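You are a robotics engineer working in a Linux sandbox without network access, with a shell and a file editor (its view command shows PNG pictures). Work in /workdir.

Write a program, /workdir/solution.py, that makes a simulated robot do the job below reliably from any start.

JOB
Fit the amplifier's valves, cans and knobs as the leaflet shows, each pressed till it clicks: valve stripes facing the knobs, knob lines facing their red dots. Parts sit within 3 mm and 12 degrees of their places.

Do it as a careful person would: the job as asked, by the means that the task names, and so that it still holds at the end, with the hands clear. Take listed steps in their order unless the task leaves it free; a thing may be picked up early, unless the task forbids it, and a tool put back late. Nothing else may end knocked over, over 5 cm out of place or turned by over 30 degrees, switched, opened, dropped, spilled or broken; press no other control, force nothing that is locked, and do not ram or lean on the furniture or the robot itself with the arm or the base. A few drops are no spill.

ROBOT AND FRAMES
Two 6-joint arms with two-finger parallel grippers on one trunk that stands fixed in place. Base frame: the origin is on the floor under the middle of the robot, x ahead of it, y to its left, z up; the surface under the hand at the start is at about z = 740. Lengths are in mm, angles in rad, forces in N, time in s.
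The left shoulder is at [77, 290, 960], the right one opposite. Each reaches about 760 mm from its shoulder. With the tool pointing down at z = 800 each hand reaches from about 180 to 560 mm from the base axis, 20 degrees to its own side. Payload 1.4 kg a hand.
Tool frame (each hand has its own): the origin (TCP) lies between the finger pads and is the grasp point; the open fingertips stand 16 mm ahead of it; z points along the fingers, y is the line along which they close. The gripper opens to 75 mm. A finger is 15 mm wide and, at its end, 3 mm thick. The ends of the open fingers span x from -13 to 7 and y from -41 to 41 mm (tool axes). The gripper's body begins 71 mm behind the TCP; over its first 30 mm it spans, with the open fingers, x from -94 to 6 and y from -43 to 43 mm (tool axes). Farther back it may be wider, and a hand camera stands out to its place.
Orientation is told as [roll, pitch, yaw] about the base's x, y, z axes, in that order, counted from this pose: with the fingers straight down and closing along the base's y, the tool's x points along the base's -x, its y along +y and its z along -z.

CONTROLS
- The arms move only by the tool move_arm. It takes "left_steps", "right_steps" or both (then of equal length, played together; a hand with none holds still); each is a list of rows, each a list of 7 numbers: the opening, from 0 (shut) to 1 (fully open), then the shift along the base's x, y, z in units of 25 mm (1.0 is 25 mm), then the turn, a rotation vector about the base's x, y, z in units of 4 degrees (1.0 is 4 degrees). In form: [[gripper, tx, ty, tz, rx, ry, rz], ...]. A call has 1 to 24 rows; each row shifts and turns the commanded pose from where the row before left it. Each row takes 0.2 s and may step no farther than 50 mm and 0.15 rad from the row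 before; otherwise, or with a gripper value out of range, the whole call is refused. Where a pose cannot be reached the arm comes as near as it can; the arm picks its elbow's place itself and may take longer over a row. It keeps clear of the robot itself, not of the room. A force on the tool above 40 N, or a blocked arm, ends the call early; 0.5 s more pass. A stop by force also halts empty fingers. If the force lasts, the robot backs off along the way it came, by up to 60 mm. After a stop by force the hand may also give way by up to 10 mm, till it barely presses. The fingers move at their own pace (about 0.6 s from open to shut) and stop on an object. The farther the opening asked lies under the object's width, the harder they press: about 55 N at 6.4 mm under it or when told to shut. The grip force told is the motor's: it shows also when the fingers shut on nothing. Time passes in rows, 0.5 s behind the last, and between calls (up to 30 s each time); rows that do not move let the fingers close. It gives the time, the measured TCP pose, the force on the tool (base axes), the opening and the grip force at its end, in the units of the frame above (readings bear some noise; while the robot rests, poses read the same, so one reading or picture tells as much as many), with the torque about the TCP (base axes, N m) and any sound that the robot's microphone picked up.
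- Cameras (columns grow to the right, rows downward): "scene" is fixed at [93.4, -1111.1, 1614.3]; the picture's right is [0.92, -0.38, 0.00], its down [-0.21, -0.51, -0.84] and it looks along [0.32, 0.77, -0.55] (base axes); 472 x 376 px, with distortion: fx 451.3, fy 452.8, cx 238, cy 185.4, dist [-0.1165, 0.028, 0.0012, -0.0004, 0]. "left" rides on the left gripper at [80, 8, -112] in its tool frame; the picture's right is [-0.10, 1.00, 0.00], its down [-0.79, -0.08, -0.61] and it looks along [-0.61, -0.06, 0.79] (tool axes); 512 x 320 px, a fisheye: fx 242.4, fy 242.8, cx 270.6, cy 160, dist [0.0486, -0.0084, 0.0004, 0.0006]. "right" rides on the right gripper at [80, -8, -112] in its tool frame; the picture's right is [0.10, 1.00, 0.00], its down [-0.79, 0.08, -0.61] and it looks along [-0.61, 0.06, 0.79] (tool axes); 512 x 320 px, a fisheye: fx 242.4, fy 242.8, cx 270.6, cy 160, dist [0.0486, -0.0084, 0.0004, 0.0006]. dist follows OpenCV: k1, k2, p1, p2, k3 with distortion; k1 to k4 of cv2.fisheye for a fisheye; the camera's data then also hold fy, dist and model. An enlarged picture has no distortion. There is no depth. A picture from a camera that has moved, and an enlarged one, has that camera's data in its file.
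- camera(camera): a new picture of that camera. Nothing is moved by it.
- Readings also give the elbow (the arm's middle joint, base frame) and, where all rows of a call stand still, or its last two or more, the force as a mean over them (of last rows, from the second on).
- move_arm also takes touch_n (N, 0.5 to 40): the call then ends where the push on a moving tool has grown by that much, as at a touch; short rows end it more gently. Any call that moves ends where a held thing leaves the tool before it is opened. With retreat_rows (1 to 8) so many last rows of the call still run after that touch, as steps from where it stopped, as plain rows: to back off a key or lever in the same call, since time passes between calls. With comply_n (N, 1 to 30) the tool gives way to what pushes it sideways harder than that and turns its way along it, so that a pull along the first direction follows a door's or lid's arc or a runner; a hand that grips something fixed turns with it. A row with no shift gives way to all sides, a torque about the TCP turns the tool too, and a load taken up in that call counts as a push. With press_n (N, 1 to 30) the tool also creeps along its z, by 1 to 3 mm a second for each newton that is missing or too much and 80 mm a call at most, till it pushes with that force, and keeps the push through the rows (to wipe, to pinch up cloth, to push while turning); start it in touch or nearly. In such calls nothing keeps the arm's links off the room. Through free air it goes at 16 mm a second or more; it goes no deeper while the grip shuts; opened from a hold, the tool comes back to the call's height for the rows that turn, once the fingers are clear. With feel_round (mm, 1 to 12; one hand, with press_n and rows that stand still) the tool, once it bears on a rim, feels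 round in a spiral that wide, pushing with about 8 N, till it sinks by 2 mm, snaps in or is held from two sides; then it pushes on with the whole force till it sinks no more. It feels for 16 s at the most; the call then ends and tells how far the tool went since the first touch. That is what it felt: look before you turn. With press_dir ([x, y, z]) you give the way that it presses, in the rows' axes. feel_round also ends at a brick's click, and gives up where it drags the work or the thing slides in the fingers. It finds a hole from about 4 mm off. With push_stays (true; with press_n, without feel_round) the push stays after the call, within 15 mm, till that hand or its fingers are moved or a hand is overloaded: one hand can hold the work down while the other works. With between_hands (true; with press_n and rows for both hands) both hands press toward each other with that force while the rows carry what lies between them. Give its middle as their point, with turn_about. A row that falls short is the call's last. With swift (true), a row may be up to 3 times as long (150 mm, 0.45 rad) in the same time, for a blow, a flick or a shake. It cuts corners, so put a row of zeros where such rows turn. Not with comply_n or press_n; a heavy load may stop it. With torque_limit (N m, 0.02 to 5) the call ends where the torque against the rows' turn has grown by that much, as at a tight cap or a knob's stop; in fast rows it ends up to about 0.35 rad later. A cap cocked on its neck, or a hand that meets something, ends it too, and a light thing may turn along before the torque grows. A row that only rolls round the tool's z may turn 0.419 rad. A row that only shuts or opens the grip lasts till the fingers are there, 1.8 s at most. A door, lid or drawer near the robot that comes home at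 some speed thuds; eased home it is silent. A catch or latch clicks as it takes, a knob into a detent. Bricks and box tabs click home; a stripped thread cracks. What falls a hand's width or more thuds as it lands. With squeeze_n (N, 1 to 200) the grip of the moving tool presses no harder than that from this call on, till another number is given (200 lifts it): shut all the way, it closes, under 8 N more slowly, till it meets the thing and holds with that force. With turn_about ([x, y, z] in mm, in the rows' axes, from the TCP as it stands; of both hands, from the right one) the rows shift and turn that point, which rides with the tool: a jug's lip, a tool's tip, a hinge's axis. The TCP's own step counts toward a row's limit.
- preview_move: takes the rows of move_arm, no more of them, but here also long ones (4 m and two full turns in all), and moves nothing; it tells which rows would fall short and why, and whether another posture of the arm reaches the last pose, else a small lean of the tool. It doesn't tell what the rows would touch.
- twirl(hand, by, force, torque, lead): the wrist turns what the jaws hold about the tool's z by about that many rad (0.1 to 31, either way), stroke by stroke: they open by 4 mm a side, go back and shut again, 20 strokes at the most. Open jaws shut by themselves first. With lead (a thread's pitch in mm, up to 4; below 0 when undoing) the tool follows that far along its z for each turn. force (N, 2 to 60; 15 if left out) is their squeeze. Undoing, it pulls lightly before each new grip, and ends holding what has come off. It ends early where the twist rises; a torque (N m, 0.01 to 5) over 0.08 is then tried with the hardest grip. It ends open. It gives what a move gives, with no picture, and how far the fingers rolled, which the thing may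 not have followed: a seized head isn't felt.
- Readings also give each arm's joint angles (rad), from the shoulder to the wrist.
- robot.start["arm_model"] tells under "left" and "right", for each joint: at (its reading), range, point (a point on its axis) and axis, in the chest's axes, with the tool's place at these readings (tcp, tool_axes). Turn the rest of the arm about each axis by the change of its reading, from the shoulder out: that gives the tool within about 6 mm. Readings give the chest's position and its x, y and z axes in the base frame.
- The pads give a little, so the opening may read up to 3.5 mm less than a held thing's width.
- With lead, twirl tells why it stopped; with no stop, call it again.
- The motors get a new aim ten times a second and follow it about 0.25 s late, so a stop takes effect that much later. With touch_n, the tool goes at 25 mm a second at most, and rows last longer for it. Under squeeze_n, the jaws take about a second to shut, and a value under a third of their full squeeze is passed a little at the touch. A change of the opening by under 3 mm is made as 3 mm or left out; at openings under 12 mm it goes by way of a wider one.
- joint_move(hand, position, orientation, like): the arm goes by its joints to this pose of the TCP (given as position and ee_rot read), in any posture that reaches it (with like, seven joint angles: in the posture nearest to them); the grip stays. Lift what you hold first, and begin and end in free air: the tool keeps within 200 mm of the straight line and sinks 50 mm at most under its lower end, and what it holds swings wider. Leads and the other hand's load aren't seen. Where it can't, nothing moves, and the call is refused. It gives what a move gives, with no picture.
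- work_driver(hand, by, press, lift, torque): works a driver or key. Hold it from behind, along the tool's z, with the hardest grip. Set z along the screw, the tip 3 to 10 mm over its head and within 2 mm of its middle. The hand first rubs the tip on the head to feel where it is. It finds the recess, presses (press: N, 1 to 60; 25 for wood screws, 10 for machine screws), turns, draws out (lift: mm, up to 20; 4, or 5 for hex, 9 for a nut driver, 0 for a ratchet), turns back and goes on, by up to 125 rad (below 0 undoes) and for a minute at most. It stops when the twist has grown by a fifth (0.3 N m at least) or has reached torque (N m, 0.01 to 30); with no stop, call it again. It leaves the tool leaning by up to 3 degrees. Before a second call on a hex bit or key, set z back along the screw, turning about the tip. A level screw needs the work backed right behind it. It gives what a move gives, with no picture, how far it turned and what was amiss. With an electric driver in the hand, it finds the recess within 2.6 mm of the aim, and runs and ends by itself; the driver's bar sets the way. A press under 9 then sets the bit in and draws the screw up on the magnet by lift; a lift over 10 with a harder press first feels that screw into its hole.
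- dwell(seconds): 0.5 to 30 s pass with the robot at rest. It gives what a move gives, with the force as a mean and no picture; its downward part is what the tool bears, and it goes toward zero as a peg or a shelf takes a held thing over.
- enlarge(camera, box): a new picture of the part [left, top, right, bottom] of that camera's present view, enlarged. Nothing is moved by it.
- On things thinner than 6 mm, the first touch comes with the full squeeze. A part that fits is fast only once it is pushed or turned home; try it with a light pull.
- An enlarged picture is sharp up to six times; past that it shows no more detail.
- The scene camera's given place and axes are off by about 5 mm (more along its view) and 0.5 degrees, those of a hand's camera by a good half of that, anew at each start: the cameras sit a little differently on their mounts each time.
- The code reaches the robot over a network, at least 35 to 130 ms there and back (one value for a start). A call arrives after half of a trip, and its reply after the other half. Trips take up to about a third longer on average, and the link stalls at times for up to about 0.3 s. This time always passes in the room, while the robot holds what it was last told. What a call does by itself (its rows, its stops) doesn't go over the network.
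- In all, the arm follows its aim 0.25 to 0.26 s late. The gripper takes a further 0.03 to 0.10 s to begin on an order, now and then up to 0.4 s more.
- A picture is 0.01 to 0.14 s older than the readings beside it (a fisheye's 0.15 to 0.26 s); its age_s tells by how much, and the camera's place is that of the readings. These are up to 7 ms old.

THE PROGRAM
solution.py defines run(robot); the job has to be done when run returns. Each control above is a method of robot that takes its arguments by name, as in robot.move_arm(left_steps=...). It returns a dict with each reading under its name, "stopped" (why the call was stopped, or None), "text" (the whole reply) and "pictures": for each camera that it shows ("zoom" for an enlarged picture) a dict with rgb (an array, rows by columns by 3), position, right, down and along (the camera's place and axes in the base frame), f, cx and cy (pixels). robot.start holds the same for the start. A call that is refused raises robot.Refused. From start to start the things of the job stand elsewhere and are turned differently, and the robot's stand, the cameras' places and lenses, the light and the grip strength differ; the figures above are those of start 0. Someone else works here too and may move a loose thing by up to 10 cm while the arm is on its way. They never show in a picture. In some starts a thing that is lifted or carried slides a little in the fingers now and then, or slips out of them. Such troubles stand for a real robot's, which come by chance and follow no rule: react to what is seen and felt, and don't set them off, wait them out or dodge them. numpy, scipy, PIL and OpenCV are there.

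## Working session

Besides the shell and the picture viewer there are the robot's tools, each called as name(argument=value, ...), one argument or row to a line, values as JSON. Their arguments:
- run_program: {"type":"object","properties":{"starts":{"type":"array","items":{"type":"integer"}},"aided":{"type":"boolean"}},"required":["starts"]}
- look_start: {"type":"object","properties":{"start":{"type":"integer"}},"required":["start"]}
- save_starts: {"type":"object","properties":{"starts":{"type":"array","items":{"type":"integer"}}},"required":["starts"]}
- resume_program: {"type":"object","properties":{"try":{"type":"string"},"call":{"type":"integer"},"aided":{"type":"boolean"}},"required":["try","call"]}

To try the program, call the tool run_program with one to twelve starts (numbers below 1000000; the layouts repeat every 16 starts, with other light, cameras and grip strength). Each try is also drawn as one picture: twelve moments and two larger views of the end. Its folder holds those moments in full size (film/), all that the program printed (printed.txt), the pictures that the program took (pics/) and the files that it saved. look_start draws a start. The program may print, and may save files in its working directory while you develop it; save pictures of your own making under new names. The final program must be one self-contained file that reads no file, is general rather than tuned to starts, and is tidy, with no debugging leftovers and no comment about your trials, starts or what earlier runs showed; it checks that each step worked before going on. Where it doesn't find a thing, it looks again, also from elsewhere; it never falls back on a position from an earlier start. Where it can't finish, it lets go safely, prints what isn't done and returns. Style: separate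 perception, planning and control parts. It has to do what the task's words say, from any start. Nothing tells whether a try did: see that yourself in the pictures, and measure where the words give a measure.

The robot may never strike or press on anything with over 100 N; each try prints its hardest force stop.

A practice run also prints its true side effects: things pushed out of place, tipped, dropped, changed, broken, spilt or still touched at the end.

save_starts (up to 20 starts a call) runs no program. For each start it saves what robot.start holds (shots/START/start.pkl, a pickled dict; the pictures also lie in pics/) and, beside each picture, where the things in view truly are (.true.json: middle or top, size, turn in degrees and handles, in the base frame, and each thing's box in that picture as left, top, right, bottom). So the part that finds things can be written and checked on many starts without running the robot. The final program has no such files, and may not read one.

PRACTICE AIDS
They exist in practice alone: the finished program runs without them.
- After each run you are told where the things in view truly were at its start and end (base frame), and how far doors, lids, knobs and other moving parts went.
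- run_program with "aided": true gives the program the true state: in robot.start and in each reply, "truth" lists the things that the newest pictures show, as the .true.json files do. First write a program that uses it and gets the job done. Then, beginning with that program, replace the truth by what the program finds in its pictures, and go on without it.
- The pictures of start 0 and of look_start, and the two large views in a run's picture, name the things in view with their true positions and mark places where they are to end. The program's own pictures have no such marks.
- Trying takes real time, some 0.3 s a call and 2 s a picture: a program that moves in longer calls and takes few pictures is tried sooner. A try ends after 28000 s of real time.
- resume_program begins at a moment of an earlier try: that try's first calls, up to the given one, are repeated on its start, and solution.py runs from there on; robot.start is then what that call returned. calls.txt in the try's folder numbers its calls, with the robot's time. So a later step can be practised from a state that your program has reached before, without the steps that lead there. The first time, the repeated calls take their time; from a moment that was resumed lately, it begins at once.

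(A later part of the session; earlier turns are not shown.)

```bash
cd /workdir; cat src/b_things.py src/d_scene.py src/f_control.py
```

```text
# ======================================================================================
# The things of the job
# ======================================================================================

TABLE_Z = 740.0
BOARD_Z = 758.0
PLATE_Z = 795.0
SOCKETS = ((0, 62), (-108, -4), (108, -4), (-40, -6), (40, -6))
DIALS = ((0, -68, 21), (-82, -70, 16.5), (82, -70, 16.5))


# What the segmenter tells apart: ten exclusive classes, then three features.
_, BOARD, LEAFLET, BROWN_BASE, BLACK_BASE, RED_BASE, GLASS, METAL, BLACK_KNOB, RED_KNOB, TOP, BOTTOM, MARK = range(13)


@dataclass(eq=False)
class Kind:
    """A turned part. Its z is its axis, with z = 0 at the face that sits on the plate,
    and its x points to its stripe or line."""
    name: str
    label: int          # the class of its first piece; a second one is glass
    pieces: tuple       # the profile of each convex piece, as rows of radius and height
    drums: tuple        # (radius, from height, to height) of cylinders that enclose it
    grips: tuple        # heights at which the fingers may hold it
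    places: tuple       # where it belongs on the plate
    facing: float       # where its x must point on the plate, or None
    rim: float          # its height above the seat when it stands on what it should go on
    hover: float        # from this height it is clear of all that it goes on

    @property
    def top(self):
        return self.drums[-1][2]

    @property
    def middle(self):
        return np.array([0, 0, self.top / 2])

    @property
    def width(self):
        return 2 * max(radius for radius, _, _ in self.drums)

    @property
    def is_valve(self):
        return len(self.pieces) > 1

    def width_at(self, height):
        radii, heights = np.vstack(self.pieces).T
        return 2 * np.max([np.interp(height + d, heights, radii) for d in (-5, 0, 5)], 0)


def valve(name, label, base, bulb, grips, places, hover):
    bulb = np.array(bulb, float)
    return Kind(name, label, (np.array([(15, 0), (15, base)], float), bulb),
                ((10, -14, 0), (15.3, 0, base), (bulb[:, 0].max(), base, bulb[-1, 1])),
                grips, places, -np.pi / 2, 14, hover)


def knob(name, label, radius, places):
    profile = np.array([(radius, 0), (radius, 17), (radius - 1, 18)], float)
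    return Kind(name, label, (profile,), ((radius, 0, 18),), (5, 9, 13), places, np.pi / 2, 12, 17)


RECTIFIER = valve("rectifier valve", BROWN_BASE, 20,
                  [(13.9, 20), (19.5, 42), (19.4, 52), (14.1, 77.3), (8.5, 82.6), (0, 84)], (10, 47), SOCKETS[:1], 16)
POWER = valve("power valve", BLACK_BASE, 20,
              [(14.85, 23), (14.85, 72), (13.7, 80.5), (8, 84.6), (0, 86)], (10, 34, 62), SOCKETS[1:3], 16)
DRIVER = valve("driver valve", RED_BASE, 18,
               [(14, 21), (14, 47), (12.9, 54.6), (7.5, 58.6), (0, 60)], (9, 29, 41), SOCKETS[3:], 26)
CAN = Kind("screening can", METAL, (np.array([(22, 0), (22, 66), (20.4, 69)], float),), ((22, 0, 69),),
           (12, 34, 55), SOCKETS[3:], None, 10, 63)
VOLUME = knob("volume knob", BLACK_KNOB, 17, (DIALS[0][:2],))
TONE = knob("tone knob", RED_KNOB, 12.5, (DIALS[1][:2], DIALS[2][:2]))
KINDS = (RECTIFIER, POWER, DRIVER, CAN, VOLUME, TONE)


@dataclass(eq=False)
class Part:
    kind: Kind
    pose: np.ndarray
    odds: np.ndarray = field(default_factory=lambda: np.full(360, 1 / 360))  # of its mark, by degree from its x

    @property
    def middle(self):
        return apply(self.pose, self.kind.middle)

    @property
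    def lying(self):
        return abs(self.pose[2, 2]) < 0.9

    def oriented(self, within=10):
        """Whether its mark, if it has one, is known to be within so many degrees of its x."""
        return self.kind.facing is None or self.odds[np.arange(-within, within + 1)].sum() > 0.9

    def may_have_rolled(self, degrees):
        self.odds = ndimage.gaussian_filter1d(self.odds, degrees, mode="wrap")


@dataclass(eq=False)
class Solid:
    """A box, or a cylinder about its z, given by its middle and its half sizes."""
    pose: np.ndarray
    half: tuple
    round: bool = False

    def distance(self, points):
        x, y, z = np.abs(np.tensordot(self.pose[:3, :3].T, points - self.pose[:3, 3], (1, -1)))
        gaps = [np.hypot(x, y) - self.half[0]] if self.round else [x - self.half[0], y - self.half[1]]
        gaps.append(z - self.half[2])
        return np.sqrt(sum(np.maximum(gap, 0)**2 for gap in gaps)) + np.minimum(np.max(gaps, 0), 0)


def box(T, low, high):
    low, high = np.array(low, float), np.array(high, float)
    return Solid(T @ pose(p=(low + high) / 2), (high - low) / 2)


def drum(T, radius, low, high):
    return Solid(T @ pose(p=(0, 0, (low + high) / 2)), (radius, radius, (high - low) / 2), True)


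def part_solids(kind, T):
    return [drum(T, *size) for size in kind.drums]


def solids_of(parts):
    return [solid for part in parts for solid in part_solids(part.kind, part.pose)]


def amplifier_solids(T):
    solids = [box(T, (-152, -101, -55), (152, 101, 0))]
    solids += [box(T, (x - 39, 37, 0), (x + 39, 97, 58)) for x in (-92.5, 92.5)]
    solids += [drum(T @ pose(p=(x, y, 0)), 19, 0, 10) for x, y in DRIVER.places]
    return solids + [drum(T @ pose(p=(x, y, 0)), 4, 0, 15) for x, y, _ in DIALS]


def board_solid(T):
    return box(T, (-65, -100, -18), (65, 100, 0))


def leaflet_sheet(T):
    """The pose of the middle of the leaflet's leaning sheet, from that of its foot."""
    return T @ pose(turn(0, -np.arctan2(134, 265)), (0, -29.5, 132.5))


def leaflet_solid(T):
    return box(leaflet_sheet(T), (-211, -1, -149), (211, 14, 150))


def seat(kind, place, amplifier):
    """The pose of a part that is home."""
    return amplifier @ pose(turn(2, kind.facing or 0.0), (*place, 0))


class Scene:
    """What is known of the things on the table, kept up to date from views."""
    TABLE = ((250, -620), (860, 620))
    SURE = 1.65     # a part that is found again with this merit is not searched for
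    ANY_LEAFLET = box(np.eye(4), (650, -450, 700), (950, 450, 1010))

    def __init__(self):
        self.calibration, self.segmenter = Calibration(), Segmenter()
        self.boards, self.leaflet = [], None
        self.loose = []
        self.fitted = []    # kind and place of each part that is home

    def home(self, kind, place):
        return seat(kind, place, self.calibration.amplifier)

    def open_places(self, kind):
        return [place for place in kind.places if (kind, place) not in self.fitted]

    def loose_parts(self, kind):
        return [part for part in self.loose if part.kind is kind]

    def fitted_parts(self):
        return [Part(kind, self.home(kind, place)) for kind, place in self.fitted]

    def complete(self):
        """Whether all things of the job have been found."""
        return self.leaflet is not None and all(len(self.loose_parts(kind)) >= len(self.open_places(kind)) for kind in KINDS)

    def fixtures(self):
        """The solids of all that is known and is no loose part."""
        solids = [board_solid(T) for T in self.boards]
        solids += [leaflet_solid(self.leaflet)] if self.leaflet is not None else []
        solids += amplifier_solids(self.calibration.amplifier) if self.calibration.places else []
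        return solids + solids_of(self.fitted_parts())

    def solids(self, without=None):
        return self.fixtures() + solids_of([part for part in self.loose if part is not without])

    def obstacles(self, without=None):
        """The known solids, and wherever the leaflet may stand until it is found."""
        return self.solids(without) + [self.ANY_LEAFLET] * (self.leaflet is None)

    def fix_on_plate(self, view, search=False):
        """Places a view by the plate's dots, if it shows them, and learns from it."""
        calibration, fix = self.calibration, None
        spread, trusted = calibration.spread(view.hand), len(calibration.sightings[view.hand]) >= 3
        if trusted:
            fix = track_plate(view, inverse(calibration.amplifier) @ view.camera, spread)
        if fix is None and search:
            fix = search_plate(view, spread)
            found = None if fix is None else view.camera @ inverse(fix.camera)
            if fix and (not calibration.places or trusted and np.any(distance(found, calibration.amplifier) > np.array([8, 0.04]))):
                calibration.new_place(found)
        if fix is None:
            return
        if len(fix.dots) >= 12:
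            calibration.add(view.hand, view.q, view.lag, fix)
            calibration.solve()
        view.move_to(calibration.amplifier @ fix.camera)
        view.dots, view.slack = len(fix.dots), 0.2 if len(fix.dots) >= 12 else 0.5

    def fix_like(self, view, anchor):
        """Places a view by an earlier one from the same posture, if that saw more of the plate."""
        if anchor.dots > view.dots and joint_travel(anchor.q, view.q) < 6:
            view.move_to(anchor.camera @ inverse(self.calibration.camera(anchor)) @ self.calibration.camera(view))
            view.dots, view.slack = anchor.dots, anchor.slack

    def map(self, views):
        """Finds the boards, the leaflet and the loose parts in views of the whole table."""
        amplifier = amplifier_solids(self.calibration.amplifier)
        if not self.fitted:
            self.boards = detect_boards(views, amplifier)
        if not self.fitted or self.leaflet is None:
            self.leaflet = detect_leaflet(views, amplifier)
        self.revise(views, *self.TABLE)

    def revise(self, views, low, high):
        """Brings the loose parts between two corners of the table up to date."""
        unseen, candidates = [], []
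        for part in self.loose:
            solids = self.solids(part)
            if np.any(part.middle[:2] < low) or np.any(part.middle[:2] > high) \
                    or agreement(part.kind, part.pose[None], views, solids)[1] < 1.2:
                unseen.append(part)
                continue
            T, merit = refit(part.kind, part.pose, views, solids)
            if T[:3, 2] @ part.pose[:3, 2] < 0.9 or np.linalg.norm(apply(T, part.kind.middle) - part.middle) > 6:
                part.may_have_rolled(180)
            if merit > 0:
                part.pose = T
                candidates.append((part, 1.08 * merit))
        seen = [part for part, merit in candidates if merit > self.SURE]
        for _ in range(2):      # what is found in the first round may hide parts in some of the views
            before, taken = seen, self.fitted_parts() + seen
            wanted = [kind for kind in KINDS if sum(part.kind is kind for part in taken) < len(kind.places)]
            candidates += detect_parts(wanted, views, low, high, self.fixtures() + solids_of(seen), taken)
            seen = self.best_apart(candidates)
            if len(seen) == len(before):
                break
        self.loose = seen + [part for part in unseen if not any(overlap(part, other) for other in seen)]
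        for part in seen:
            read_mark(part, views, self.solids(part))

    def best_apart(self, candidates):
        """Of parts with their merits, the best that do not stand in each other's place."""
        parts = []
        for part, merit in sorted(candidates, key=lambda pair: -pair[1]):
            others = parts + [other for other in self.fitted_parts() if (part.kind, other.kind) != (CAN, DRIVER)]
            if merit > 0 and not any(overlap(part, other) for other in others):
                parts.append(part)
        return parts

    def revise_near(self, views, point, reach=110):
        for k, T in enumerate(self.boards):
            if board_solid(T).distance(point) < reach:
                others = [solid for solid in self.solids() if solid.round or solid.half[2] > 10]
                self.boards[k] = fit_board(T, views, others, 1.5)
        self.revise(views, point[:2] - reach, point[:2] + reach)

    def strike_missing(self, views):
        """Takes each part off the fitted ones that the views show not to be in its place."""
        for kind, place in list(self.fitted):
            home = self.home(kind, place)
            others = [solid for solid in self.solids() if solid.distance(apply(home, kind.middle)) > 0]
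            (score,), (sight,) = agreement(kind, home[None], views, others)
            if sight > 1 and score < 0.2 and not (kind is DRIVER and (CAN, place) in self.fitted):
                print(f"A {kind.name} is no longer in its place.")
                self.fitted.remove((kind, place))

    def least_seen(self, views, side):
        """The place on one side of the table that most needs another view, and how well it is seen.
        Places near a board count for more, as the parts lie there."""
        cells = plane_grid(np.arange(330, 800, 30.0), side * np.arange(0, 560, 30.0), 765)
        solids = self.fixtures()
        seen = sum((in_sight(view, cells, solids) * np.minimum(view.scale(cells) / 1.3, 1)**2 for view in views), 0 * cells[..., 0])
        covered = np.min([solid.distance(cells) for solid in solids if solid.half[2] > 20], 0) < 25
        near_board = ndimage.gaussian_filter(votes(views, [BOARD], cells)[0][0], 2.5, mode="constant")
        need = ndimage.gaussian_filter(np.exp(-seen) * ~covered * np.clip(near_board / 0.1, 0.08, 1), 2, mode="constant")
        k = np.unravel_index(np.argmax(need), need.shape)
        return cells[k], -np.log(need[k] + 1e-9)
# ======================================================================================
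# Control
# ======================================================================================

class Trouble(Exception):
    """A step did not work out."""


class Arms:
    """Drives the arms by their joints' readings, and takes calibrated pictures."""
    STICTION = np.array([0.13, 0.33, 0.12, 0.2, 0.22, 0.2]) * DEG
    FISHEYE = (np.array([[242.4, 0, 270.6], [0, 242.8, 160], [0, 0, 1]]), np.array([0.0486, -0.0084, 0.0004, 0.0006]))

    def __init__(self, robot, calibration):
        self.robot, self.calibration = robot, calibration
        self.reply = robot.start
        self.command = {hand: self.read_pose(hand) for hand in HANDS}
        self.opening = {hand: FULL_OPENING for hand in HANDS}
        self.droop = {hand: np.zeros(6) for hand in HANDS}
        self.sounds = []
        self.rows = {hand: 0 for hand in HANDS}     # played since the commanded pose was last set outright

    def read_pose(self, hand):
        R = Rotation.from_euler("xyz", self.reply[f"{hand}_ee_rot"]).as_matrix()
        return pose(R @ TOOL_DOWN, self.reply[f"{hand}_position"])

    def joints(self, hand):
        return backward(hand, self.read_pose(hand))[0]

    def aim(self, hand):
        return backward(hand, self.command[hand])[0]

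    def tool(self, hand):
        q = self.joints(hand)
        return self.calibration.tool(hand, q, self.aim(hand) - q)

    def width(self, hand):
        return self.reply[f"{hand}_gripper_width"]

    def call(self, control, **arguments):
        """Runs a control and keeps its readings and sounds; tells what went wrong, if anything."""
        try:
            self.reply = getattr(self.robot, control)(**arguments)
        except self.robot.Refused as refusal:
            return f"refused: {refusal}"
        self.sounds += [line for line in self.reply["text"].splitlines() if line.startswith("heard")]
        return self.reply["stopped"] or "a row fell short" * ("out of reach" in self.reply["text"])

    def play(self, hand, postures, rest=0):
        """Commands one posture per row, then `rest` still rows. Raises Trouble at a stop."""
        poses = list(forward(hand, np.reshape(postures, (-1, 6))))
        poses += [poses[-1] if poses else self.command[hand]] * rest
        for first in range(0, len(poses), 24):
            rows = []
            for T in poses[first:first + 24]:
                before, self.command[hand] = self.command[hand], T
                rows.append([float(self.opening[hand] / FULL_OPENING), *((T[:3, 3] - before[:3, 3]) / 25).tolist(),
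                             *(rotation_vector(T[:3, :3] @ before[:3, :3].T) / (4 * DEG)).tolist()])
            self.rows[hand] += len(rows)
            why = self.call("move_arm", **{f"{hand}_steps": rows})
            if why:
                self.wait()
                self.set_command(hand, self.read_pose(hand))
                raise Trouble(f"the {hand} arm: {why}")

    def set_command(self, hand, T):
        """Sets the commanded pose outright, which clears the errors that rows add up."""
        angles = Rotation.from_matrix(T[:3, :3] @ TOOL_DOWN).as_euler("xyz")
        self.command[hand] = T
        if not self.call("joint_move", hand=hand, position=T[:3, 3].tolist(), orientation=angles.tolist(),
                         like=self.reply[f"{hand}_joint angles"]):
            self.rows[hand] = 0

    def travel(self, hand, path):
        """Moves through free air and comes to rest."""
        self.follow(hand, path, rest=2)
        if self.rows[hand] > 80:
            self.set_command(hand, self.command[hand])

    def follow(self, hand, path, step=40.0, rest=0):
        """Moves through postures at up to `step` mm a row, gently at both ends."""
        path = np.vstack([self.aim(hand), *path])
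        fine = np.vstack([np.linspace(a, b, 12, endpoint=False) for a, b in zip(path, path[1:])] + [path[-1]])
        far, angle = distance(forward(hand, fine[:-1]), forward(hand, fine[1:]))
        along = np.concatenate([[0], np.cumsum(np.maximum(far / step, angle / min(0.13, step / 150)) + 1e-9)])
        count = int(np.ceil(along[-1])) + 2
        speed = np.minimum(np.minimum(np.arange(count) + 1, np.arange(count, 0, -1)) / 3, 1)
        marks = np.cumsum(speed) / speed.sum() * along[-1]
        self.play(hand, np.stack([np.interp(marks, along, column) for column in fine.T], 1), rest)

    def slide(self, hand, T, step=15.0, learn=0.0):
        """Moves the tool in a straight line, leading each joint by its friction and its droop.
        In free air, a share of the miss is learnt as droop."""
        q, margin = self.calibration.joints(hand, straight(self.tool(hand), T, 8))
        if margin.min() < 0:
            raise Trouble(f"the {hand} arm cannot reach along its way")
        heading = np.diff(np.vstack([self.joints(hand), q]), axis=0)
        self.follow(hand, q + self.droop[hand] + self.STICTION * np.clip(heading / (0.15 * DEG), -1, 1), step, 1)
        droop = self.droop[hand] + learn * (q[-1] - self.calibration.joints(hand, self.tool(hand))[0])
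        self.droop[hand] = np.clip(droop, -0.7 * DEG, 0.7 * DEG)

    def miss(self, hand, T, point=PAD):
        return apply(T, point) - apply(self.tool(hand), point)

    def reach(self, hand, T, step, tolerance, tries=4):
        """Slides the tool to a pose, and corrects it until the pads are within tolerance."""
        for _ in range(tries):
            self.slide(hand, T, step, 0.4)
            if np.linalg.norm(self.miss(hand, T)) < tolerance:
                break

    def push(self, hand, force):
        """One stroke in which the pads bear down with a force, by leading the soft joints."""
        q = self.joints(hand) + self.droop[hand]
        path = q + np.linspace(0, 1, 41)[:, None] * force * pressing_lead(hand, q)
        path = np.clip(path, JOINT_LOW + 0.02, JOINT_HIGH - 0.02)
        far, angle = distance(forward(hand, path[:-1]), forward(hand, path[1:]))
        count = int(np.clip(np.ceil(40 * max(far.max() / 44, angle.max() / 0.13)), 4, 10))
        ramp = path[np.rint(np.linspace(0, 40, count + 1)).astype(int)]
        try:
            self.play(hand, np.vstack([ramp[1:], ramp[-1], ramp[::-1], ramp[0]]))
        except Trouble:
            pass    # a stop on force has ended the stroke, which is all it could do anyway

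    def clicked(self):
        """Whether a click was heard since the last time of asking."""
        heard, self.sounds = any("snap" in sound or "click" in sound for sound in self.sounds), []
        return heard

    def set_opening(self, hand, opening):
        self.opening[hand] = min(opening, FULL_OPENING)
        self.play(hand, [], 2)

    def shut(self, hand):
        self.opening[hand] = 0.0
        self.play(hand, [], 4)

    def wait(self):
        self.call("dwell", seconds=0.5)

    def look(self, hand, target, radius):
        """An enlarged picture of the ball about the target."""
        x, y, z = apply(inverse(self.tool(hand) @ self.calibration.mount(hand)), target)
        z = max(z, 30)
        ends = np.array([[(x - radius, y), (x + radius, y), (x, y)]]) / z
        left, right, middle = cv2.fisheye.distortPoints(ends, *self.FISHEYE)[0]
        row = np.clip(middle[1], 5, 315)
        window = [np.clip(left[0], 0, 480), row - 4, np.clip(right[0], 32, 512), row + 4]
        picture = self.robot.enlarge(camera=hand, box=[int(round(v)) for v in window])["pictures"]["zoom"]
        q = self.joints(hand)
        view = View(picture, None)
        view.hand, view.q, view.lag, view.width = hand, q, self.aim(hand) - q, self.width(hand)
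        view.camera = self.calibration.camera(view)
        return view
```

```bash
cd /workdir; cat src/e_planning.py
```

```text
# ======================================================================================
# Planning: room around the arms, paths, viewpoints and grasps
# ======================================================================================

FINGER = np.array([
    (6, 14, 2), (2, 14, 2), (-2, 14, 2), (5.7, 9, 2.3), (-6, 9, 2.3), (5.3, 3, 2.7), (-2, 3, 2.7), (-10, 2, 2.7),
    (5, -4, 3.2), (-5, -5, 3.3), (-15, -5, 3.3), (4, -12, 4.3), (-8, -13, 4.5), (-21, -13, 4.5),
    (2, -22, 6.3), (-13, -23, 6.5), (-28, -23, 6.5), (0, -33, 9.5), (-19, -34, 9.5), (-37, -34, 9),
    (-3, -49, 13.5), (-26, -49, 13.5), (-48, -49, 12), (-68, -54, 10), (-86, -57, 9)], float)
PALM = np.array([(x, y, -77, 18) for x in (-2, -30, -56, -82) for y in (-30, 0, 30)]
                + [(-44, 0, z, 36) for z in (-105, -135, -165)] + [(-82, 0, -98, 20)]
                + [(x, 0, -122, 14) for x in (0, 22, 44, 64)], float)
TRAVEL_Z = 866.0
FIXED_SOLIDS = [box(np.eye(4), (-500, -1500, 0), (1500, 1500, TABLE_Z - 1.5)),
                box(np.eye(4), (-200, -400, 0), (150, 400, 1000)), box(np.eye(4), (-200, -110, 0), (90, 110, 1400))]
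ANY_PARTS = box(np.eye(4), (250, -700, 0), (900, 700, 846))


def hand_balls(hand, opening):
    """Balls (x, y, z, radius) that cover a hand, in its tool frame."""
    x, z, r = FINGER.T
    fingers = [np.stack([x, side * (opening / 2 + r), z, r], 1) for side in (-1, 1)]
    sliders = [(x, side * (opening / 2 + 18), -69, 13) for x in (0, -28, -56, -84) for side in (-1, 1)]
    return np.vstack(fingers + [sliders, PALM, (87, 8 * SIDE[hand], -121, 26)])


def part_balls(kind, T):
    """Balls that roughly cover a part."""
    rows = [(*apply(T, (0, 0, z)), 1.15 * r) for r, low, high in kind.drums
            for z in np.linspace(low + min(r, high - low) / 2, high - min(r, high - low) / 2, int((high - low) / r) + 1)]
    return np.array(rows)


def arm_balls(calibration, hand, q, carried):
    """Centres and radii of balls that cover an arm at q, with those `carried` in its tool frame."""
    tool, points, axes = arm_chain(hand, q + calibration.joint_error(hand, q))
    _, shoulder, elbow, wrist, neck, _ = np.moveaxis(points, -2, 0)
    crook = elbow + 55 * unit(np.cross(wrist - elbow, axes[..., 1, :]))
    motor = SIDE[hand] * axes[..., 4, :]
    links = [shoulder + (elbow - shoulder) * k for k in (0.82, 1)]
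    links += [crook + (wrist - crook) * k for k in (0, 0.2, 0.4, 0.6, 0.8, 1)]
    links += [0.85 * neck + 0.15 * wrist + motor * k for k in (0, 32, 60)]
    centres = np.concatenate([apply(tool, carried[:, :3]), np.stack(links, -2)], -2)
    return (apply(calibration.base(hand, calibration.terms[hand]), centres),
            np.concatenate([carried[:, 3], [55] * 3, [45] * 8]))


def ball_gap(a, a_radii, b, b_radii):
    """The least gap between two sets of balls."""
    square = np.sum(a**2, -1)[..., :, None] + np.sum(b**2, -1)[..., None, :] - 2 * a @ np.swapaxes(b, -1, -2)
    return np.min(np.sqrt(np.maximum(square, 0)) - a_radii[:, None] - b_radii, (-2, -1))


class Room:
    """What one arm must keep clear of: solids, and the other arm as balls."""
    FAR = 40.0

    def __init__(self, calibration, hand, solids, other_arm=None):
        self.calibration, self.hand, self.solids, self.other_arm = calibration, hand, FIXED_SOLIDS + solids, other_arm

    def overhead(self):
        """The room above all places where a part may stand."""
        return Room(self.calibration, self.hand, [ANY_PARTS])

    def gaps(self, centres, radii):
        """The gap between each ball and the solids, up to FAR."""
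        gaps = np.full(centres.shape[:-1], self.FAR)
        radii = np.broadcast_to(radii, gaps.shape)
        for solid in self.solids:
            reach = np.abs(solid.pose[:3, :3]) @ solid.half + self.FAR / 2
            near = np.abs(centres[..., 2] - solid.pose[2, 3]) < reach[2] + radii
            for k in (0, 1):
                near &= np.abs(centres[..., k] - solid.pose[k, 3]) < reach[k] + radii
            gaps[near] = np.minimum(gaps[near], solid.distance(centres[near]) - radii[near])
        return gaps

    def clearance(self, q, carried):
        """The arm's least gap to anything, for each row of joint angles."""
        out = []
        for rows in np.array_split(q, len(q) // 200 + 1):
            centres, radii = arm_balls(self.calibration, self.hand, rows, carried)
            gap = self.gaps(centres, radii).min(-1, initial=self.FAR)
            if self.other_arm is not None:
                gap = np.minimum(gap, ball_gap(centres, radii, *self.other_arm))
            out.append(gap)
        return np.concatenate(out)

    def rate(self, tools, carried, wanted=None):
        """Joint margin and clearance at tool poses; the clearance is -FAR where they are out of reach."""
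        q, margin = self.calibration.joints(self.hand, tools)
        within = margin > 0.03 if wanted is None else wanted & (margin > 0.03)
        gap = np.full(len(q), -self.FAR)
        gap[within] = self.clearance(q[within], carried)
        return margin, gap


def joint_travel(a, b):
    """About how far (mm) the hand moves between two postures."""
    return np.linalg.norm((b - a) * [480, 480, 400, 240, 190, 130], axis=-1)


def clear_run(rooms, start, goal, carried):
    """A test for straight runs between postures, which must gain room as they leave the start and the goal."""
    ends = [room.clearance(np.array([start, goal]), carried) for room in rooms]

    def clear(a, b):
        q = np.linspace(a, b, int(joint_travel(a, b) / 10) + 2)
        gained = 0.08 * np.stack([joint_travel(start, q), joint_travel(goal, q)], 1)
        return all(np.all(room.clearance(q, carried) >= np.minimum((end + gained).min(1) - 1, 16))
                   for room, end in zip(rooms, ends))

    return clear


def sprout(hand, tree, start, goal, rng):
    """A path of a tree of paths and a posture to extend it by: toward a random posture, or by a short lift."""
    branch = tree[rng.integers(len(tree))]
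    aim, margin = backward(hand, shifted(forward(hand, branch[-1]), rng.uniform(8, 50) * unit(rng.normal(size=3) + UP)))
    if margin > 0.01 and rng.uniform() < 3 / (3 + len(tree)) + 0.1:
        return branch, aim
    aim = start + rng.uniform() * (goal - start) + rng.normal(size=6) * [0.25, 0.3, 0.3, 0.4, 0.4, 0.5]
    aim = np.clip(aim - [0, 0.3, 0, 0, 0, 0], JOINT_LOW + [0, 0.5, 0.8, 0.1, 0.3, 0.1], JOINT_HIGH - [0, 0, 0.4, 0.1, 0.3, 0.1])
    branch = min(tree, key=lambda path: joint_travel(path[-1], aim))
    return branch, branch[-1] + (aim - branch[-1]) * min(1, rng.uniform(40, 250) / joint_travel(branch[-1], aim))


def plan_path(rooms, start, goal, carried, rng):
    """Postures from start to goal with straight runs between them that are clear in each room, or None."""
    clear = clear_run(rooms, start, goal, carried)
    if clear(start, goal):
        return [start, goal]
    trees = [[[start]], [[goal]]]
    for attempt in range(500):
        grown, other = trees[attempt % 2], trees[1 - attempt % 2]
        branch, aim = sprout(rooms[0].hand, grown, start, goal, rng)
        if not clear(branch[-1], aim):
            continue
        grown.append(branch + [aim])
        meets = min(other, key=lambda path: joint_travel(path[-1], aim))
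        if clear(aim, meets[-1]):
            path = branch + [aim] + meets[::-1]
            path = path[::-1] if attempt % 2 else path
            short, i = [start], 0
            while i < len(path) - 1:
                i = next(j for j in range(len(path) - 1, i, -1) if j == i + 1 or clear(path[i], path[j]))
                short.append(path[i])
            return short
    return None


def lifted(room, q, carried):
    """A posture above q in which the hand would pass over loose parts; q itself if there is none."""
    tool = room.calibration.tool(room.hand, q)
    rise = TRAVEL_Z - np.min(apply(tool, carried[:, :3])[:, 2] - carried[:, 3])
    inward = unit((SHOULDERS[room.hand] - tool[:3, 3]) * [1, 1, 0])
    shifts = np.array([rise * (share * UP + back * inward) for share in (1, 0.6) for back in (0, 0.5, 1)])
    tools = pose(tool[:3, :3], tool[:3, 3] + shifts)
    margin, gap = room.rate(tools, carried)
    good = room.calibration.joints(room.hand, tools)[0][(margin > 0.05) & (gap > 16) & (rise > 15)]
    return next((high for high in good if clear_run([room], q, high, carried)(q, high)), good[0] if len(good) else q)


def plan_trip(room, start, goal, carried, rng):
    """Postures that lead to the goal, well above the table unless the way is short; or None."""
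    stops = [start, goal]
    if joint_travel(start, goal) > 170:
        stops[1:1] = [lifted(room, q, carried) for q in stops]
    path = []
    for a, b in zip(stops, stops[1:]):
        leg = plan_path([room, room.overhead()], a, b, carried, rng) or plan_path([room], a, b, carried, rng)
        if not leg:
            return None
        path += leg[1:] * (a is not b)
    return path


def plan_escape(room, tool, carried):
    """The best short straight way out of a tight place, as a tool pose; or None."""
    back = -tool[:3, 2]
    ways = np.vstack([unit(np.array([back, UP, back + UP])), all_axes(40)])
    tools = pose(tool[:3, :3], tool[:3, 3] + ways[:, None] * np.array([5, 10, 20, 30, 45])[:, None])
    margin, gap = (values.reshape(len(ways), -1) for values in room.rate(tools.reshape(-1, 4, 4), carried))
    worth = 2 * np.minimum(gap, 6).min(1) + np.minimum(gap, 12).mean(1) + 2 * ways @ (back + UP)
    worth[margin.min(1) <= 0.03] = -np.inf
    return tools[np.argmax(worth), -1] if np.isfinite(worth.max()) else None


def viewpoints(room, target, distances, carried, rng, flattest, count=16000):
    """Clear postures whose camera sees the target past the fingers, and the tool's pose in each."""
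    azimuth = rng.uniform(-np.pi, np.pi, count)
    height = rng.uniform(np.sin(flattest * DEG), 1, count)
    outward = np.stack([np.cos(azimuth) * np.sqrt(1 - height**2), np.sin(azimuth) * np.sqrt(1 - height**2), height], 1)
    sight = along_axis(-outward, target + outward * rng.uniform(*distances, (count, 1)))
    aside = turn(2, rng.uniform(-np.pi, np.pi, count)) @ turn(1, rng.uniform(-0.3, 0.3, count)) \
        @ turn(0, rng.uniform(-0.4, -0.2, count))
    tools = sight @ pose(aside) @ inverse(room.calibration.mount(room.hand))
    q, margin = room.calibration.joints(room.hand, tools)
    good = np.flatnonzero((margin > 0.08) & (np.abs(q[:, 4] - np.pi / 2) < 1.1))[:2000]
    good = good[room.overhead().clearance(q[good], carried) > 16][:1200]
    good = good[room.clearance(q[good], carried) > 20][:250]
    return q[good], tools[good]


def plan_view(room, now, carried, target, distances, earlier, worth, rng, flattest=25):
    """The best posture for another view of a target, or None. worth(eyes) rates places for the camera."""
    q, tools = viewpoints(room, target, distances, carried, rng, flattest)
    if len(q) == 0:
        return None
    eyes = apply(tools, room.calibration.mount(room.hand)[:3, 3])
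    cost = joint_travel(now, q) / 1500 + np.linalg.norm(eyes - target, axis=1) / 250 - worth(eyes)
    for view in earlier:
        alike = (unit(eyes - target) @ unit(view.camera[:3, 3] - target))
        cost += 2 * np.exp((np.abs(alike) - 1) / 0.18)
        cost += 0.5 * np.exp(-np.sum((q - view.q)[:, 3:]**2, 1) / 0.8) * (view.hand == room.hand)
    return q[np.argmin(cost)]


def clear_share(eyes, points, solids, balls):
    """The share of the points that each eye sees."""
    return 1 - hidden(eyes[:, None], points, solids, balls).mean(1)


def sight_worth(part, eyes, solids, balls, mark=2.0):
    """How much each eye would show of a part's outline and of where its mark may be."""
    kind = part.kind
    outline = lathe([(kind.pieces[0][0, 0], z) for z in (2, min(kind.top - 1, 18), kind.top * 0.8)], 60)
    worth = 4 * clear_share(eyes, apply(part.pose, outline), solids, balls)
    if kind.facing is not None:
        odds = np.roll(part.odds, 7).reshape(24, 15).sum(1)
        angles = 15 * np.flatnonzero(odds > 0.01)
        points, normals = mark_patches(kind)
        points, normals = apply(part.pose, points[3, angles]), normals[angles] @ part.pose[:3, :3].T
        seen = face_on(kind, eyes[:, None], points, normals) * ~hidden(eyes[:, None], points, solids, balls)
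        worth += mark * seen @ odds[odds > 0.01]
    return worth


ROLLS = 24
PITCHES = np.arange(-180, 180, 15) * DEG
HANDOVER_COST = 2.5
SWEEP_COST = 3.0
HARDEST_PRESS = 38.0
MEETING_ZONE = np.array([[270, -220, 820], [520, 220, 1060]])


def grasp_poses(roll, pitch, height, depth):
    """Tool poses in a part's frame, with the fingertips `depth` past a point of its axis."""
    roll, pitch, height, depth = np.broadcast_arrays(roll, pitch, height, depth)
    pad = PAD * [1, 1, 0] + (16 - depth[..., None]) * UP
    return pose(turn(2, roll) @ turn(1, pitch) @ TOOL_DOWN, height[..., None] * UP) @ pose(p=-pad)


def grip_depth(kind):
    return 10 if kind.top > 20 else 7


@functools.cache
def grasps_of(kind):
    """The usual grasps, by roll (first index) and by height and pitch (second index)."""
    pitch, height = np.meshgrid(PITCHES, kind.grips)
    return grasp_poses(np.arange(ROLLS)[:, None] * 2 * np.pi / ROLLS, pitch.ravel(), height.ravel(), grip_depth(kind))


def centred(grasp):
    """The grasp after the pads have brought the part's axis midway between them."""
    part = inverse(grasp)
    axis, point = part[:3, 2], part[:3, 3]
    point = point + axis * ((PAD - point) @ axis)
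    R = rotation(np.cross(axis, unit(axis * [1, 0, 1])))
    return inverse(pose(R, point * [1, 0, 1] - R @ point) @ part)


def gap_cost(gap):
    return np.where(gap > -1.5, 8 / np.maximum(gap, 2)**1.5 + 2 * np.maximum(2 - gap, 0), np.inf)


def margin_cost(margin):
    return np.where(margin > 0.03, 0.04 / np.maximum(margin, 0.03) + 25 * np.maximum(0.1 - margin, 0), np.inf)


def open_width(kind):
    return kind.width + 14


def backed_off(tools, by):
    return tools @ pose(p=-by * UP)


def likeness(tools, shunned):
    """What counts against each tool pose for being turned like those that did not work out."""
    return sum(3 * np.exp(-np.sum((tools - tool)[:, :3, :3]**2, (1, 2))) for tool in shunned)


def stay_cost(room, kind, part, tools, opening, lift):
    """The cost of each tool pose for taking a part from its pose, or for leaving it there:
    the open hand moves along its fingers, and the shut hand straight up."""
    opened, shut = hand_balls(room.hand, opening), hand_balls(room.hand, kind.width)
    margin, gap = room.rate(tools, opened)
    for poses, carried in ((backed_off(tools, 20), opened), (backed_off(tools, 45), opened),
                           (shifted(tools, lift / 2 * UP), shut), (shifted(tools, lift * UP), shut)):
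        more = room.rate(poses, carried, np.isfinite(gap_cost(gap)))
        margin, gap = np.minimum(margin, more[0]), np.minimum(gap, more[1])
    cost = gap_cost(gap) + margin_cost(margin)
    some = np.isfinite(cost)
    cost[some] += 0.5 * gap_cost(own_gap(kind, (inverse(part) @ tools)[some], opened))
    return cost


def own_gap(kind, grasps, opened):
    """The open hand's least gap to the part itself, on its way in."""
    centres = apply(np.array([backed_off(grasps, by) for by in (0, 15, 30)]), opened[:, :3])
    gaps = [solid.distance(centres) - opened[:, 3] for solid in part_solids(kind, np.eye(4))]
    return np.min(gaps, (0, 1, 3), initial=99)


def pressing_lead(hand, q):
    """How far each soft joint's command must lead for each newton that the pads push down with."""
    tool, points, axes = arm_chain(hand, q)
    return np.sum(np.cross(apply(tool, PAD)[..., None, :] - points, -UP) * axes, -1) / 1000 / JOINT_STIFFNESS


def press_cost(room, tools):
    """What counts against pressing down at each tool pose: the give of the joints, and a leaning hand."""
    q = room.calibration.joints(room.hand, tools)[0]
    lead = HARDEST_PRESS * pressing_lead(room.hand, q)
    beyond = np.maximum(np.maximum(JOINT_LOW - q - lead, q + lead - JOINT_HIGH).max(-1) + 0.05, 0)
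    return 1.5 * np.abs(lead).max(-1) + 15 * beyond + 1.5 * (1 + tools[:, 2, 2])


def fit_costs(room, kind, home, grasps):
    """The cost of fitting a part with each grasp."""
    tools = (home @ grasps).reshape(-1, 4, 4)
    cost = stay_cost(room, kind, home, tools, open_width(kind) - 4, kind.hover + 8) + press_cost(room, tools)
    return cost.reshape(grasps.shape[:-2])


def plan_top_press(room, part, shunned):
    """How a hand's fingertips can best bear on a standing part, astride a can's hole or a valve's dome."""
    kind = part.kind
    opening = 26 if kind is CAN else 13
    roll, pitch = (angles.ravel() * DEG for angles in np.meshgrid(np.arange(0, 360, 10), np.arange(-70, 71, 10)))
    tools = part.pose @ grasp_poses(roll, pitch, kind.top - kind.is_valve + 6 * np.abs(np.sin(pitch)), 0)
    ways = np.stack([shifted(tools, 25 * UP), tools], 1)
    cost = press_cost(room, tools) + likeness(tools, shunned)
    for poses in np.swapaxes(ways, 0, 1):
        margin, gap = room.rate(poses, hand_balls(room.hand, opening))
        cost += gap_cost(gap) + margin_cost(margin)
    return Pick(cost.min(), room.hand, ways[np.argmin(cost)], opening)


def can_seat(room, kind, tool):
    """Whether a hand that holds a part can be at a tool pose at all."""
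    q, margin = room.calibration.joints(room.hand, tool[None])
    return margin[0] > 0 and room.clearance(q, hand_balls(room.hand, kind.width))[0] > -2


def hands_gap(kind, hand, mine, others):
    """The gap between both open hands, for grasps of the one and of the other on the same part."""
    a, b = (np.float32(hand_balls(h, open_width(kind))) for h in (hand, OTHER[hand]))
    relative = np.float32(inverse(mine) @ others)
    return np.concatenate([ball_gap(a[:, :3], a[:, 3], apply(some, b[:, :3]), b[:, 3])
                           for some in np.array_split(relative, len(relative) // 200 + 1)])


def meeting_cost(gap):
    return np.where(gap > 3, HANDOVER_COST + 1.5 * gap_cost(gap - 2), np.inf)


@functools.cache
def grasp_costs(kind):
    """What counts against each usual height and pitch by itself."""
    return 0.5 * gap_cost(own_gap(kind, grasps_of(kind)[0], hand_balls("left", open_width(kind))))


@functools.cache
def handover_costs(kind):
    """The cost of a handover by the right hand's roll from the left's, the left's grasp and the right's."""
    grasps = grasps_of(kind)
    parts = along_axis(all_axes(80), MEETING_ZONE.mean(0)) @ pose(p=-kind.middle)
    left, right = (np.float32(backward(hand, parts[:, None, None] @ grasps)[1] > 0.15) for hand in HANDS)
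    ways = np.array([np.tensordot(left, np.roll(right, -roll, 1), ((0, 1), (0, 1))) for roll in range(ROLLS)])
    own = grasp_costs(kind)
    apart = np.einsum("ai,rbi->rab", grasps[0, :, :3, 2], grasps[:, :, :3, 2]) < 0.5
    roll, a, b = np.nonzero((ways >= 3) & apart & (own[:, None] + own < 2))
    costs = np.full(ways.shape, np.inf)
    costs[roll, a, b] = meeting_cost(hands_gap(kind, "left", grasps[0, a], grasps[roll, b])) + 6 / ways[roll, a, b]
    return costs


def grasp_values(rooms, kind, home):
    """For each hand, the cost from each usual grasp until the part is home, by way of any handovers."""
    values = {hand: fit_costs(rooms[hand], kind, home, grasps_of(kind)) for hand in HANDS}
    if kind.facing is None:
        values = {hand: np.tile(value.min(0), (ROLLS, 1)) for hand, value in values.items()}
    costs, own = handover_costs(kind), grasp_costs(kind)
    for _ in range(3):
        for roll in range(ROLLS):
            values["left"] = np.minimum(values["left"], np.min(
                costs[roll] + np.roll(values["right"] + own, -roll, 0)[:, None], 2))
            values["right"] = np.minimum(values["right"], np.min(
                costs[roll].T + np.roll(values["left"] + own, roll, 0)[:, None], 2))
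    return values


def expected_values(part, values):
    """The values of grasps by their roll from a part's x, given the odds of where its mark is."""
    odds = np.roll(part.odds, 180 // ROLLS).reshape(ROLLS, -1).sum(1)
    expected = sum(chance * np.roll(np.minimum(values, 20), roll, 0) for roll, chance in enumerate(odds))
    on_base = np.repeat(np.array(part.kind.grips) < 20, len(PITCHES))
    return expected + 1.0 * on_base * (part.kind.is_valve and not part.oriented(20))


@dataclass
class Pick:
    cost: float
    hand: str = None
    way: np.ndarray = None      # tool poses from the approach to the grasp
    opening: float = 0.0
    grasp: np.ndarray = None    # the grasp once the fingers have lined the part up


def pick_options(room, part, values, shunned):
    """Tool poses that would grip a part, the grasps that they give and their costs, the cheapest first.
    A lying part may be met askew, as it swivels between the closing fingers."""
    kind, lying = part.kind, part.lying
    up = np.arctan2(part.pose[2, 1], part.pose[2, 0]) if lying else 0.0
    options = np.meshgrid(up + np.arange(0, 360, 7.5) * DEG, np.arange(len(PITCHES)), np.arange(len(kind.grips)),
                          (0, 3, 6) if lying else (0,), np.array((0, -15, 15, -30, 30) if lying else (0,)) * DEG)
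    roll, pitch, grip, shallow, askew = (option.ravel() for option in options)
    height = np.array(kind.grips)[grip]
    grasps = grasp_poses(roll, PITCHES[pitch], height, np.maximum(grip_depth(kind) - shallow, 3))
    pivot = apply(part.pose, height[:, None] * UP)
    tools = pose(turn(2, askew), pivot) @ shifted(part.pose @ grasps, -pivot)
    cost = expected_values(part, values)[np.rint(roll * ROLLS / (2 * np.pi)).astype(int) % ROLLS, grip * len(PITCHES) + pitch]
    cost += 0.02 * shallow**2 + 9 * askew**2 + 1.5 * np.abs(tools[:, 2, 1]) + likeness(tools, shunned)
    order = np.flatnonzero((tools[:, 2, 2] < -0.15) & (room.calibration.joints(room.hand, tools)[1] > 0.03))
    order = order[np.argsort(cost[order])]
    return tools[order], grasps[order], cost[order]


def sweep_ways(room, part, tools, opening, side):
    """Ways for the open hand to come down round a lying part and to draw it aside with one finger,
    away from what it lies against; and their costs."""
    kind, opened = part.kind, hand_balls(room.hand, opening)
    aside = side * unit(tools[:, :3, 1] * [1, 1, 0])
    slack = (opening - kind.width) / 2
    entry = shifted(tools, (slack - 5) * aside + 0.55 * kind.width / 2 * UP + 5 * UP)
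    ends = shifted(tools, (slack + 11) * aside)
    ways = np.stack([backed_off(entry, 45), entry, shifted(entry, 16 * aside), ends], 1)
    core = apply(part.pose, np.linspace(0.1, 0.9, 5)[:, None] * kind.top * UP) + (slack + 11) * aside[:, None]
    free = room.gaps(core + 8 * UP, kind.width / 2).min(1) > 2
    cost = np.where(free, SWEEP_COST, np.inf)
    for poses in (ways[:, 1], ways[:, 3], ways[:, 2], ways[:, 0], shifted(ends, 30 * UP)):
        margin, gap = room.rate(poses, opened, np.isfinite(cost))
        cost += 0.4 * (gap_cost(gap) + margin_cost(margin))
    some = np.isfinite(cost)
    cost[some] += 0.5 * gap_cost(own_gap(kind, inverse(part.pose) @ entry[some], opened))
    return ways, cost


def plan_pick(room, part, values, shunned):
    """The best way for a hand to pick a part up, unlike the `shunned` tool poses."""
    kind, best = part.kind, Pick(np.inf)
    tools, grasps, costs = pick_options(room, part, values, shunned)
    for some in np.array_split(np.arange(len(costs)), len(costs) // 300 + 1):
        if len(some) == 0 or costs[some[0]] + 0.4 > best.cost:
            break
        ways = np.stack([backed_off(tools[some], 45), tools[some]], 1)
        choices = [(opening, ways, stay_cost(room, kind, part.pose, tools[some], opening, 30))
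                   for opening in kind.width + np.array((8, 14, 24) if part.lying else (8, 14))]
        if part.lying and costs[some[0]] + SWEEP_COST < min(best.cost, *((costs[some] + cost).min() for _, _, cost in choices)):
            choices += [(kind.width + 16, *sweep_ways(room, part, tools[some], kind.width + 16, side)) for side in (-1, 1)]
        for opening, ways, cost in choices:
            k = np.argmin(costs[some] + cost)
            if costs[some[k]] + cost[k] < best.cost:
                best = Pick(costs[some[k]] + cost[k], room.hand, ways[k], opening, grasps[some[k]])
    return best


def plan_rest(room, kind, grasp, rng, count=6000):
    """The tool pose that sets a held part down on a free piece of the table, or None.
    If the hand cannot lay it flat, it may be let go on an edge."""
    lean = rng.choice((0, 0, 0, 0, -15, 15, -30, 30, -45, 45), count) * DEG
    tilt = lean + rng.choice((90,) if kind.is_valve else (0, 90, 180), count) * DEG
    R = turn(2, rng.uniform(0, 7, count)) @ turn(1, tilt) @ turn(2, rng.uniform(0, 7, count))
    depth = np.max([radius * np.abs(np.sin(tilt)) - (z - kind.top / 2) * np.cos(tilt)
                    for radius, *ends in kind.drums for z in ends], 0)
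    middles = np.stack([rng.uniform(340, 600, count), SIDE[room.hand] * rng.uniform(100, 500, count), TABLE_Z + depth + 1], 1)
    parts = pose(R, middles) @ pose(p=-kind.middle)
    space = np.min([solid.distance(middles) for solid in room.solids[1:]], 0) - kind.top / 2
    cost = np.where(space > 25, 30 / np.maximum(space, 1) + 1 - R[:, 2, 2] + 8 * np.abs(lean), np.inf)
    some = np.isfinite(cost)
    cost[some] += stay_cost(room, kind, parts[some], parts[some] @ grasp, open_width(kind), 30)
    return parts[np.argmin(cost)] @ grasp if np.isfinite(cost.min()) else None


def meeting_poses(room, kind, grasp, rng):
    """Poses between the arms at which a hand can hold a part and let go of it, and what counts against each."""
    parts = pose(Rotation.random(4000, rng).as_matrix(), rng.uniform(*MEETING_ZONE, (4000, 3))) @ pose(p=-kind.middle)
    carried = np.vstack([hand_balls(room.hand, open_width(kind)), part_balls(kind, inverse(grasp))])
    margin, gap = room.rate(parts @ grasp, carried)
    margin = np.minimum(margin, room.calibration.joints(room.hand, backed_off(parts @ grasp, 60))[1])
    keep = np.flatnonzero((margin > 0.1) & (gap > 15))[:400]
    return parts[keep], margin_cost(margin[keep]) + (apply(parts[keep], kind.middle)[:, 2] - TABLE_Z) / 300


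def plan_showing(room, now, part, grasp, rng):
    """A posture that turns a held part's unseen sides toward the other arm's camera, or None."""
    kind, directions = part.kind, all_axes(120)
    hand = hand_balls(room.hand, kind.width)
    worth = sight_worth(Part(kind, np.eye(4), part.odds), kind.middle + 220 * directions, [],
                        (apply(grasp, hand[:, :3]), hand[:, 3]), 8)
    parts, cost = meeting_poses(room, kind, grasp, rng)
    if len(parts) == 0:
        return None
    middles = apply(parts, kind.middle)
    toward = unit(unit(SHOULDERS[OTHER[room.hand]] + (80, 0, 0) - middles) + 0.8 * UP)
    near = np.exp((np.einsum("pi,pij,dj->pd", toward, parts[:, :3, :3], directions) - 1) / 0.08)
    q = room.calibration.joints(room.hand, parts @ grasp)[0]
    cost += joint_travel(now, q) / 800 - near @ worth / near.sum(1) + np.abs(middles[:, 1] - 60 * SIDE[room.hand]) / 200
    return q[np.argmin(cost)]


@dataclass
class Meeting:
    cost: float
    giver: np.ndarray = None    # the giver's posture
    grasp: np.ndarray = None    # the taker's grasp


def plan_meeting(rooms, kind, giver, grasp, values, rng):
    """Where the giver should hold a part, and how the other hand should take it."""
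    taker, calibration = OTHER[giver], rooms[giver].calibration
    grasps = grasps_of(kind).reshape(-1, 4, 4)
    cost = (values + grasp_costs(kind)).ravel()
    some = np.flatnonzero(np.isfinite(cost) & (grasps[:, :3, 2] @ grasp[:3, 2] < 0.6))
    cost = cost[some] + meeting_cost(hands_gap(kind, giver, grasp, grasps[some]))
    keep = np.argsort(cost)[:250]
    grasps, cost = grasps[some[keep]], cost[keep]

    parts, holding = meeting_poses(rooms[giver], kind, grasp, rng)
    tools = parts[:, None] @ grasps
    cost = cost + holding[:, None] \
        + margin_cost(np.minimum(*(calibration.joints(taker, backed_off(tools, by))[1] for by in (0, 60))) - 0.05)
    for k, j in zip(*np.unravel_index(np.argsort(cost, None)[:300], cost.shape)):
        if not np.isfinite(cost[k, j]):
            break
        ways = {hand: calibration.joints(hand, np.array([tool, backed_off(tool, 60)]))[0]
                for hand, tool in ((giver, parts[k] @ grasp), (taker, tools[k, j]))}
        hands = {hand: hand_balls(hand, open_width(kind)) for hand in HANDS}
        (a, a_radii), (b, b_radii) = (arm_balls(calibration, hand, ways[hand], hands[hand]) for hand in HANDS)
        links = len(hands[giver])
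        apart = min(ball_gap(a[0, links:], a_radii[links:], b[0], b_radii), ball_gap(a[0], a_radii, b[0, links:], b_radii[links:]))
        if apart > 15 and all(rooms[hand].clearance(ways[hand], hands[hand]).min() > 12 for hand in HANDS):
            return Meeting(cost[k, j], ways[giver][0], grasps[j])
    return Meeting(np.inf)
```

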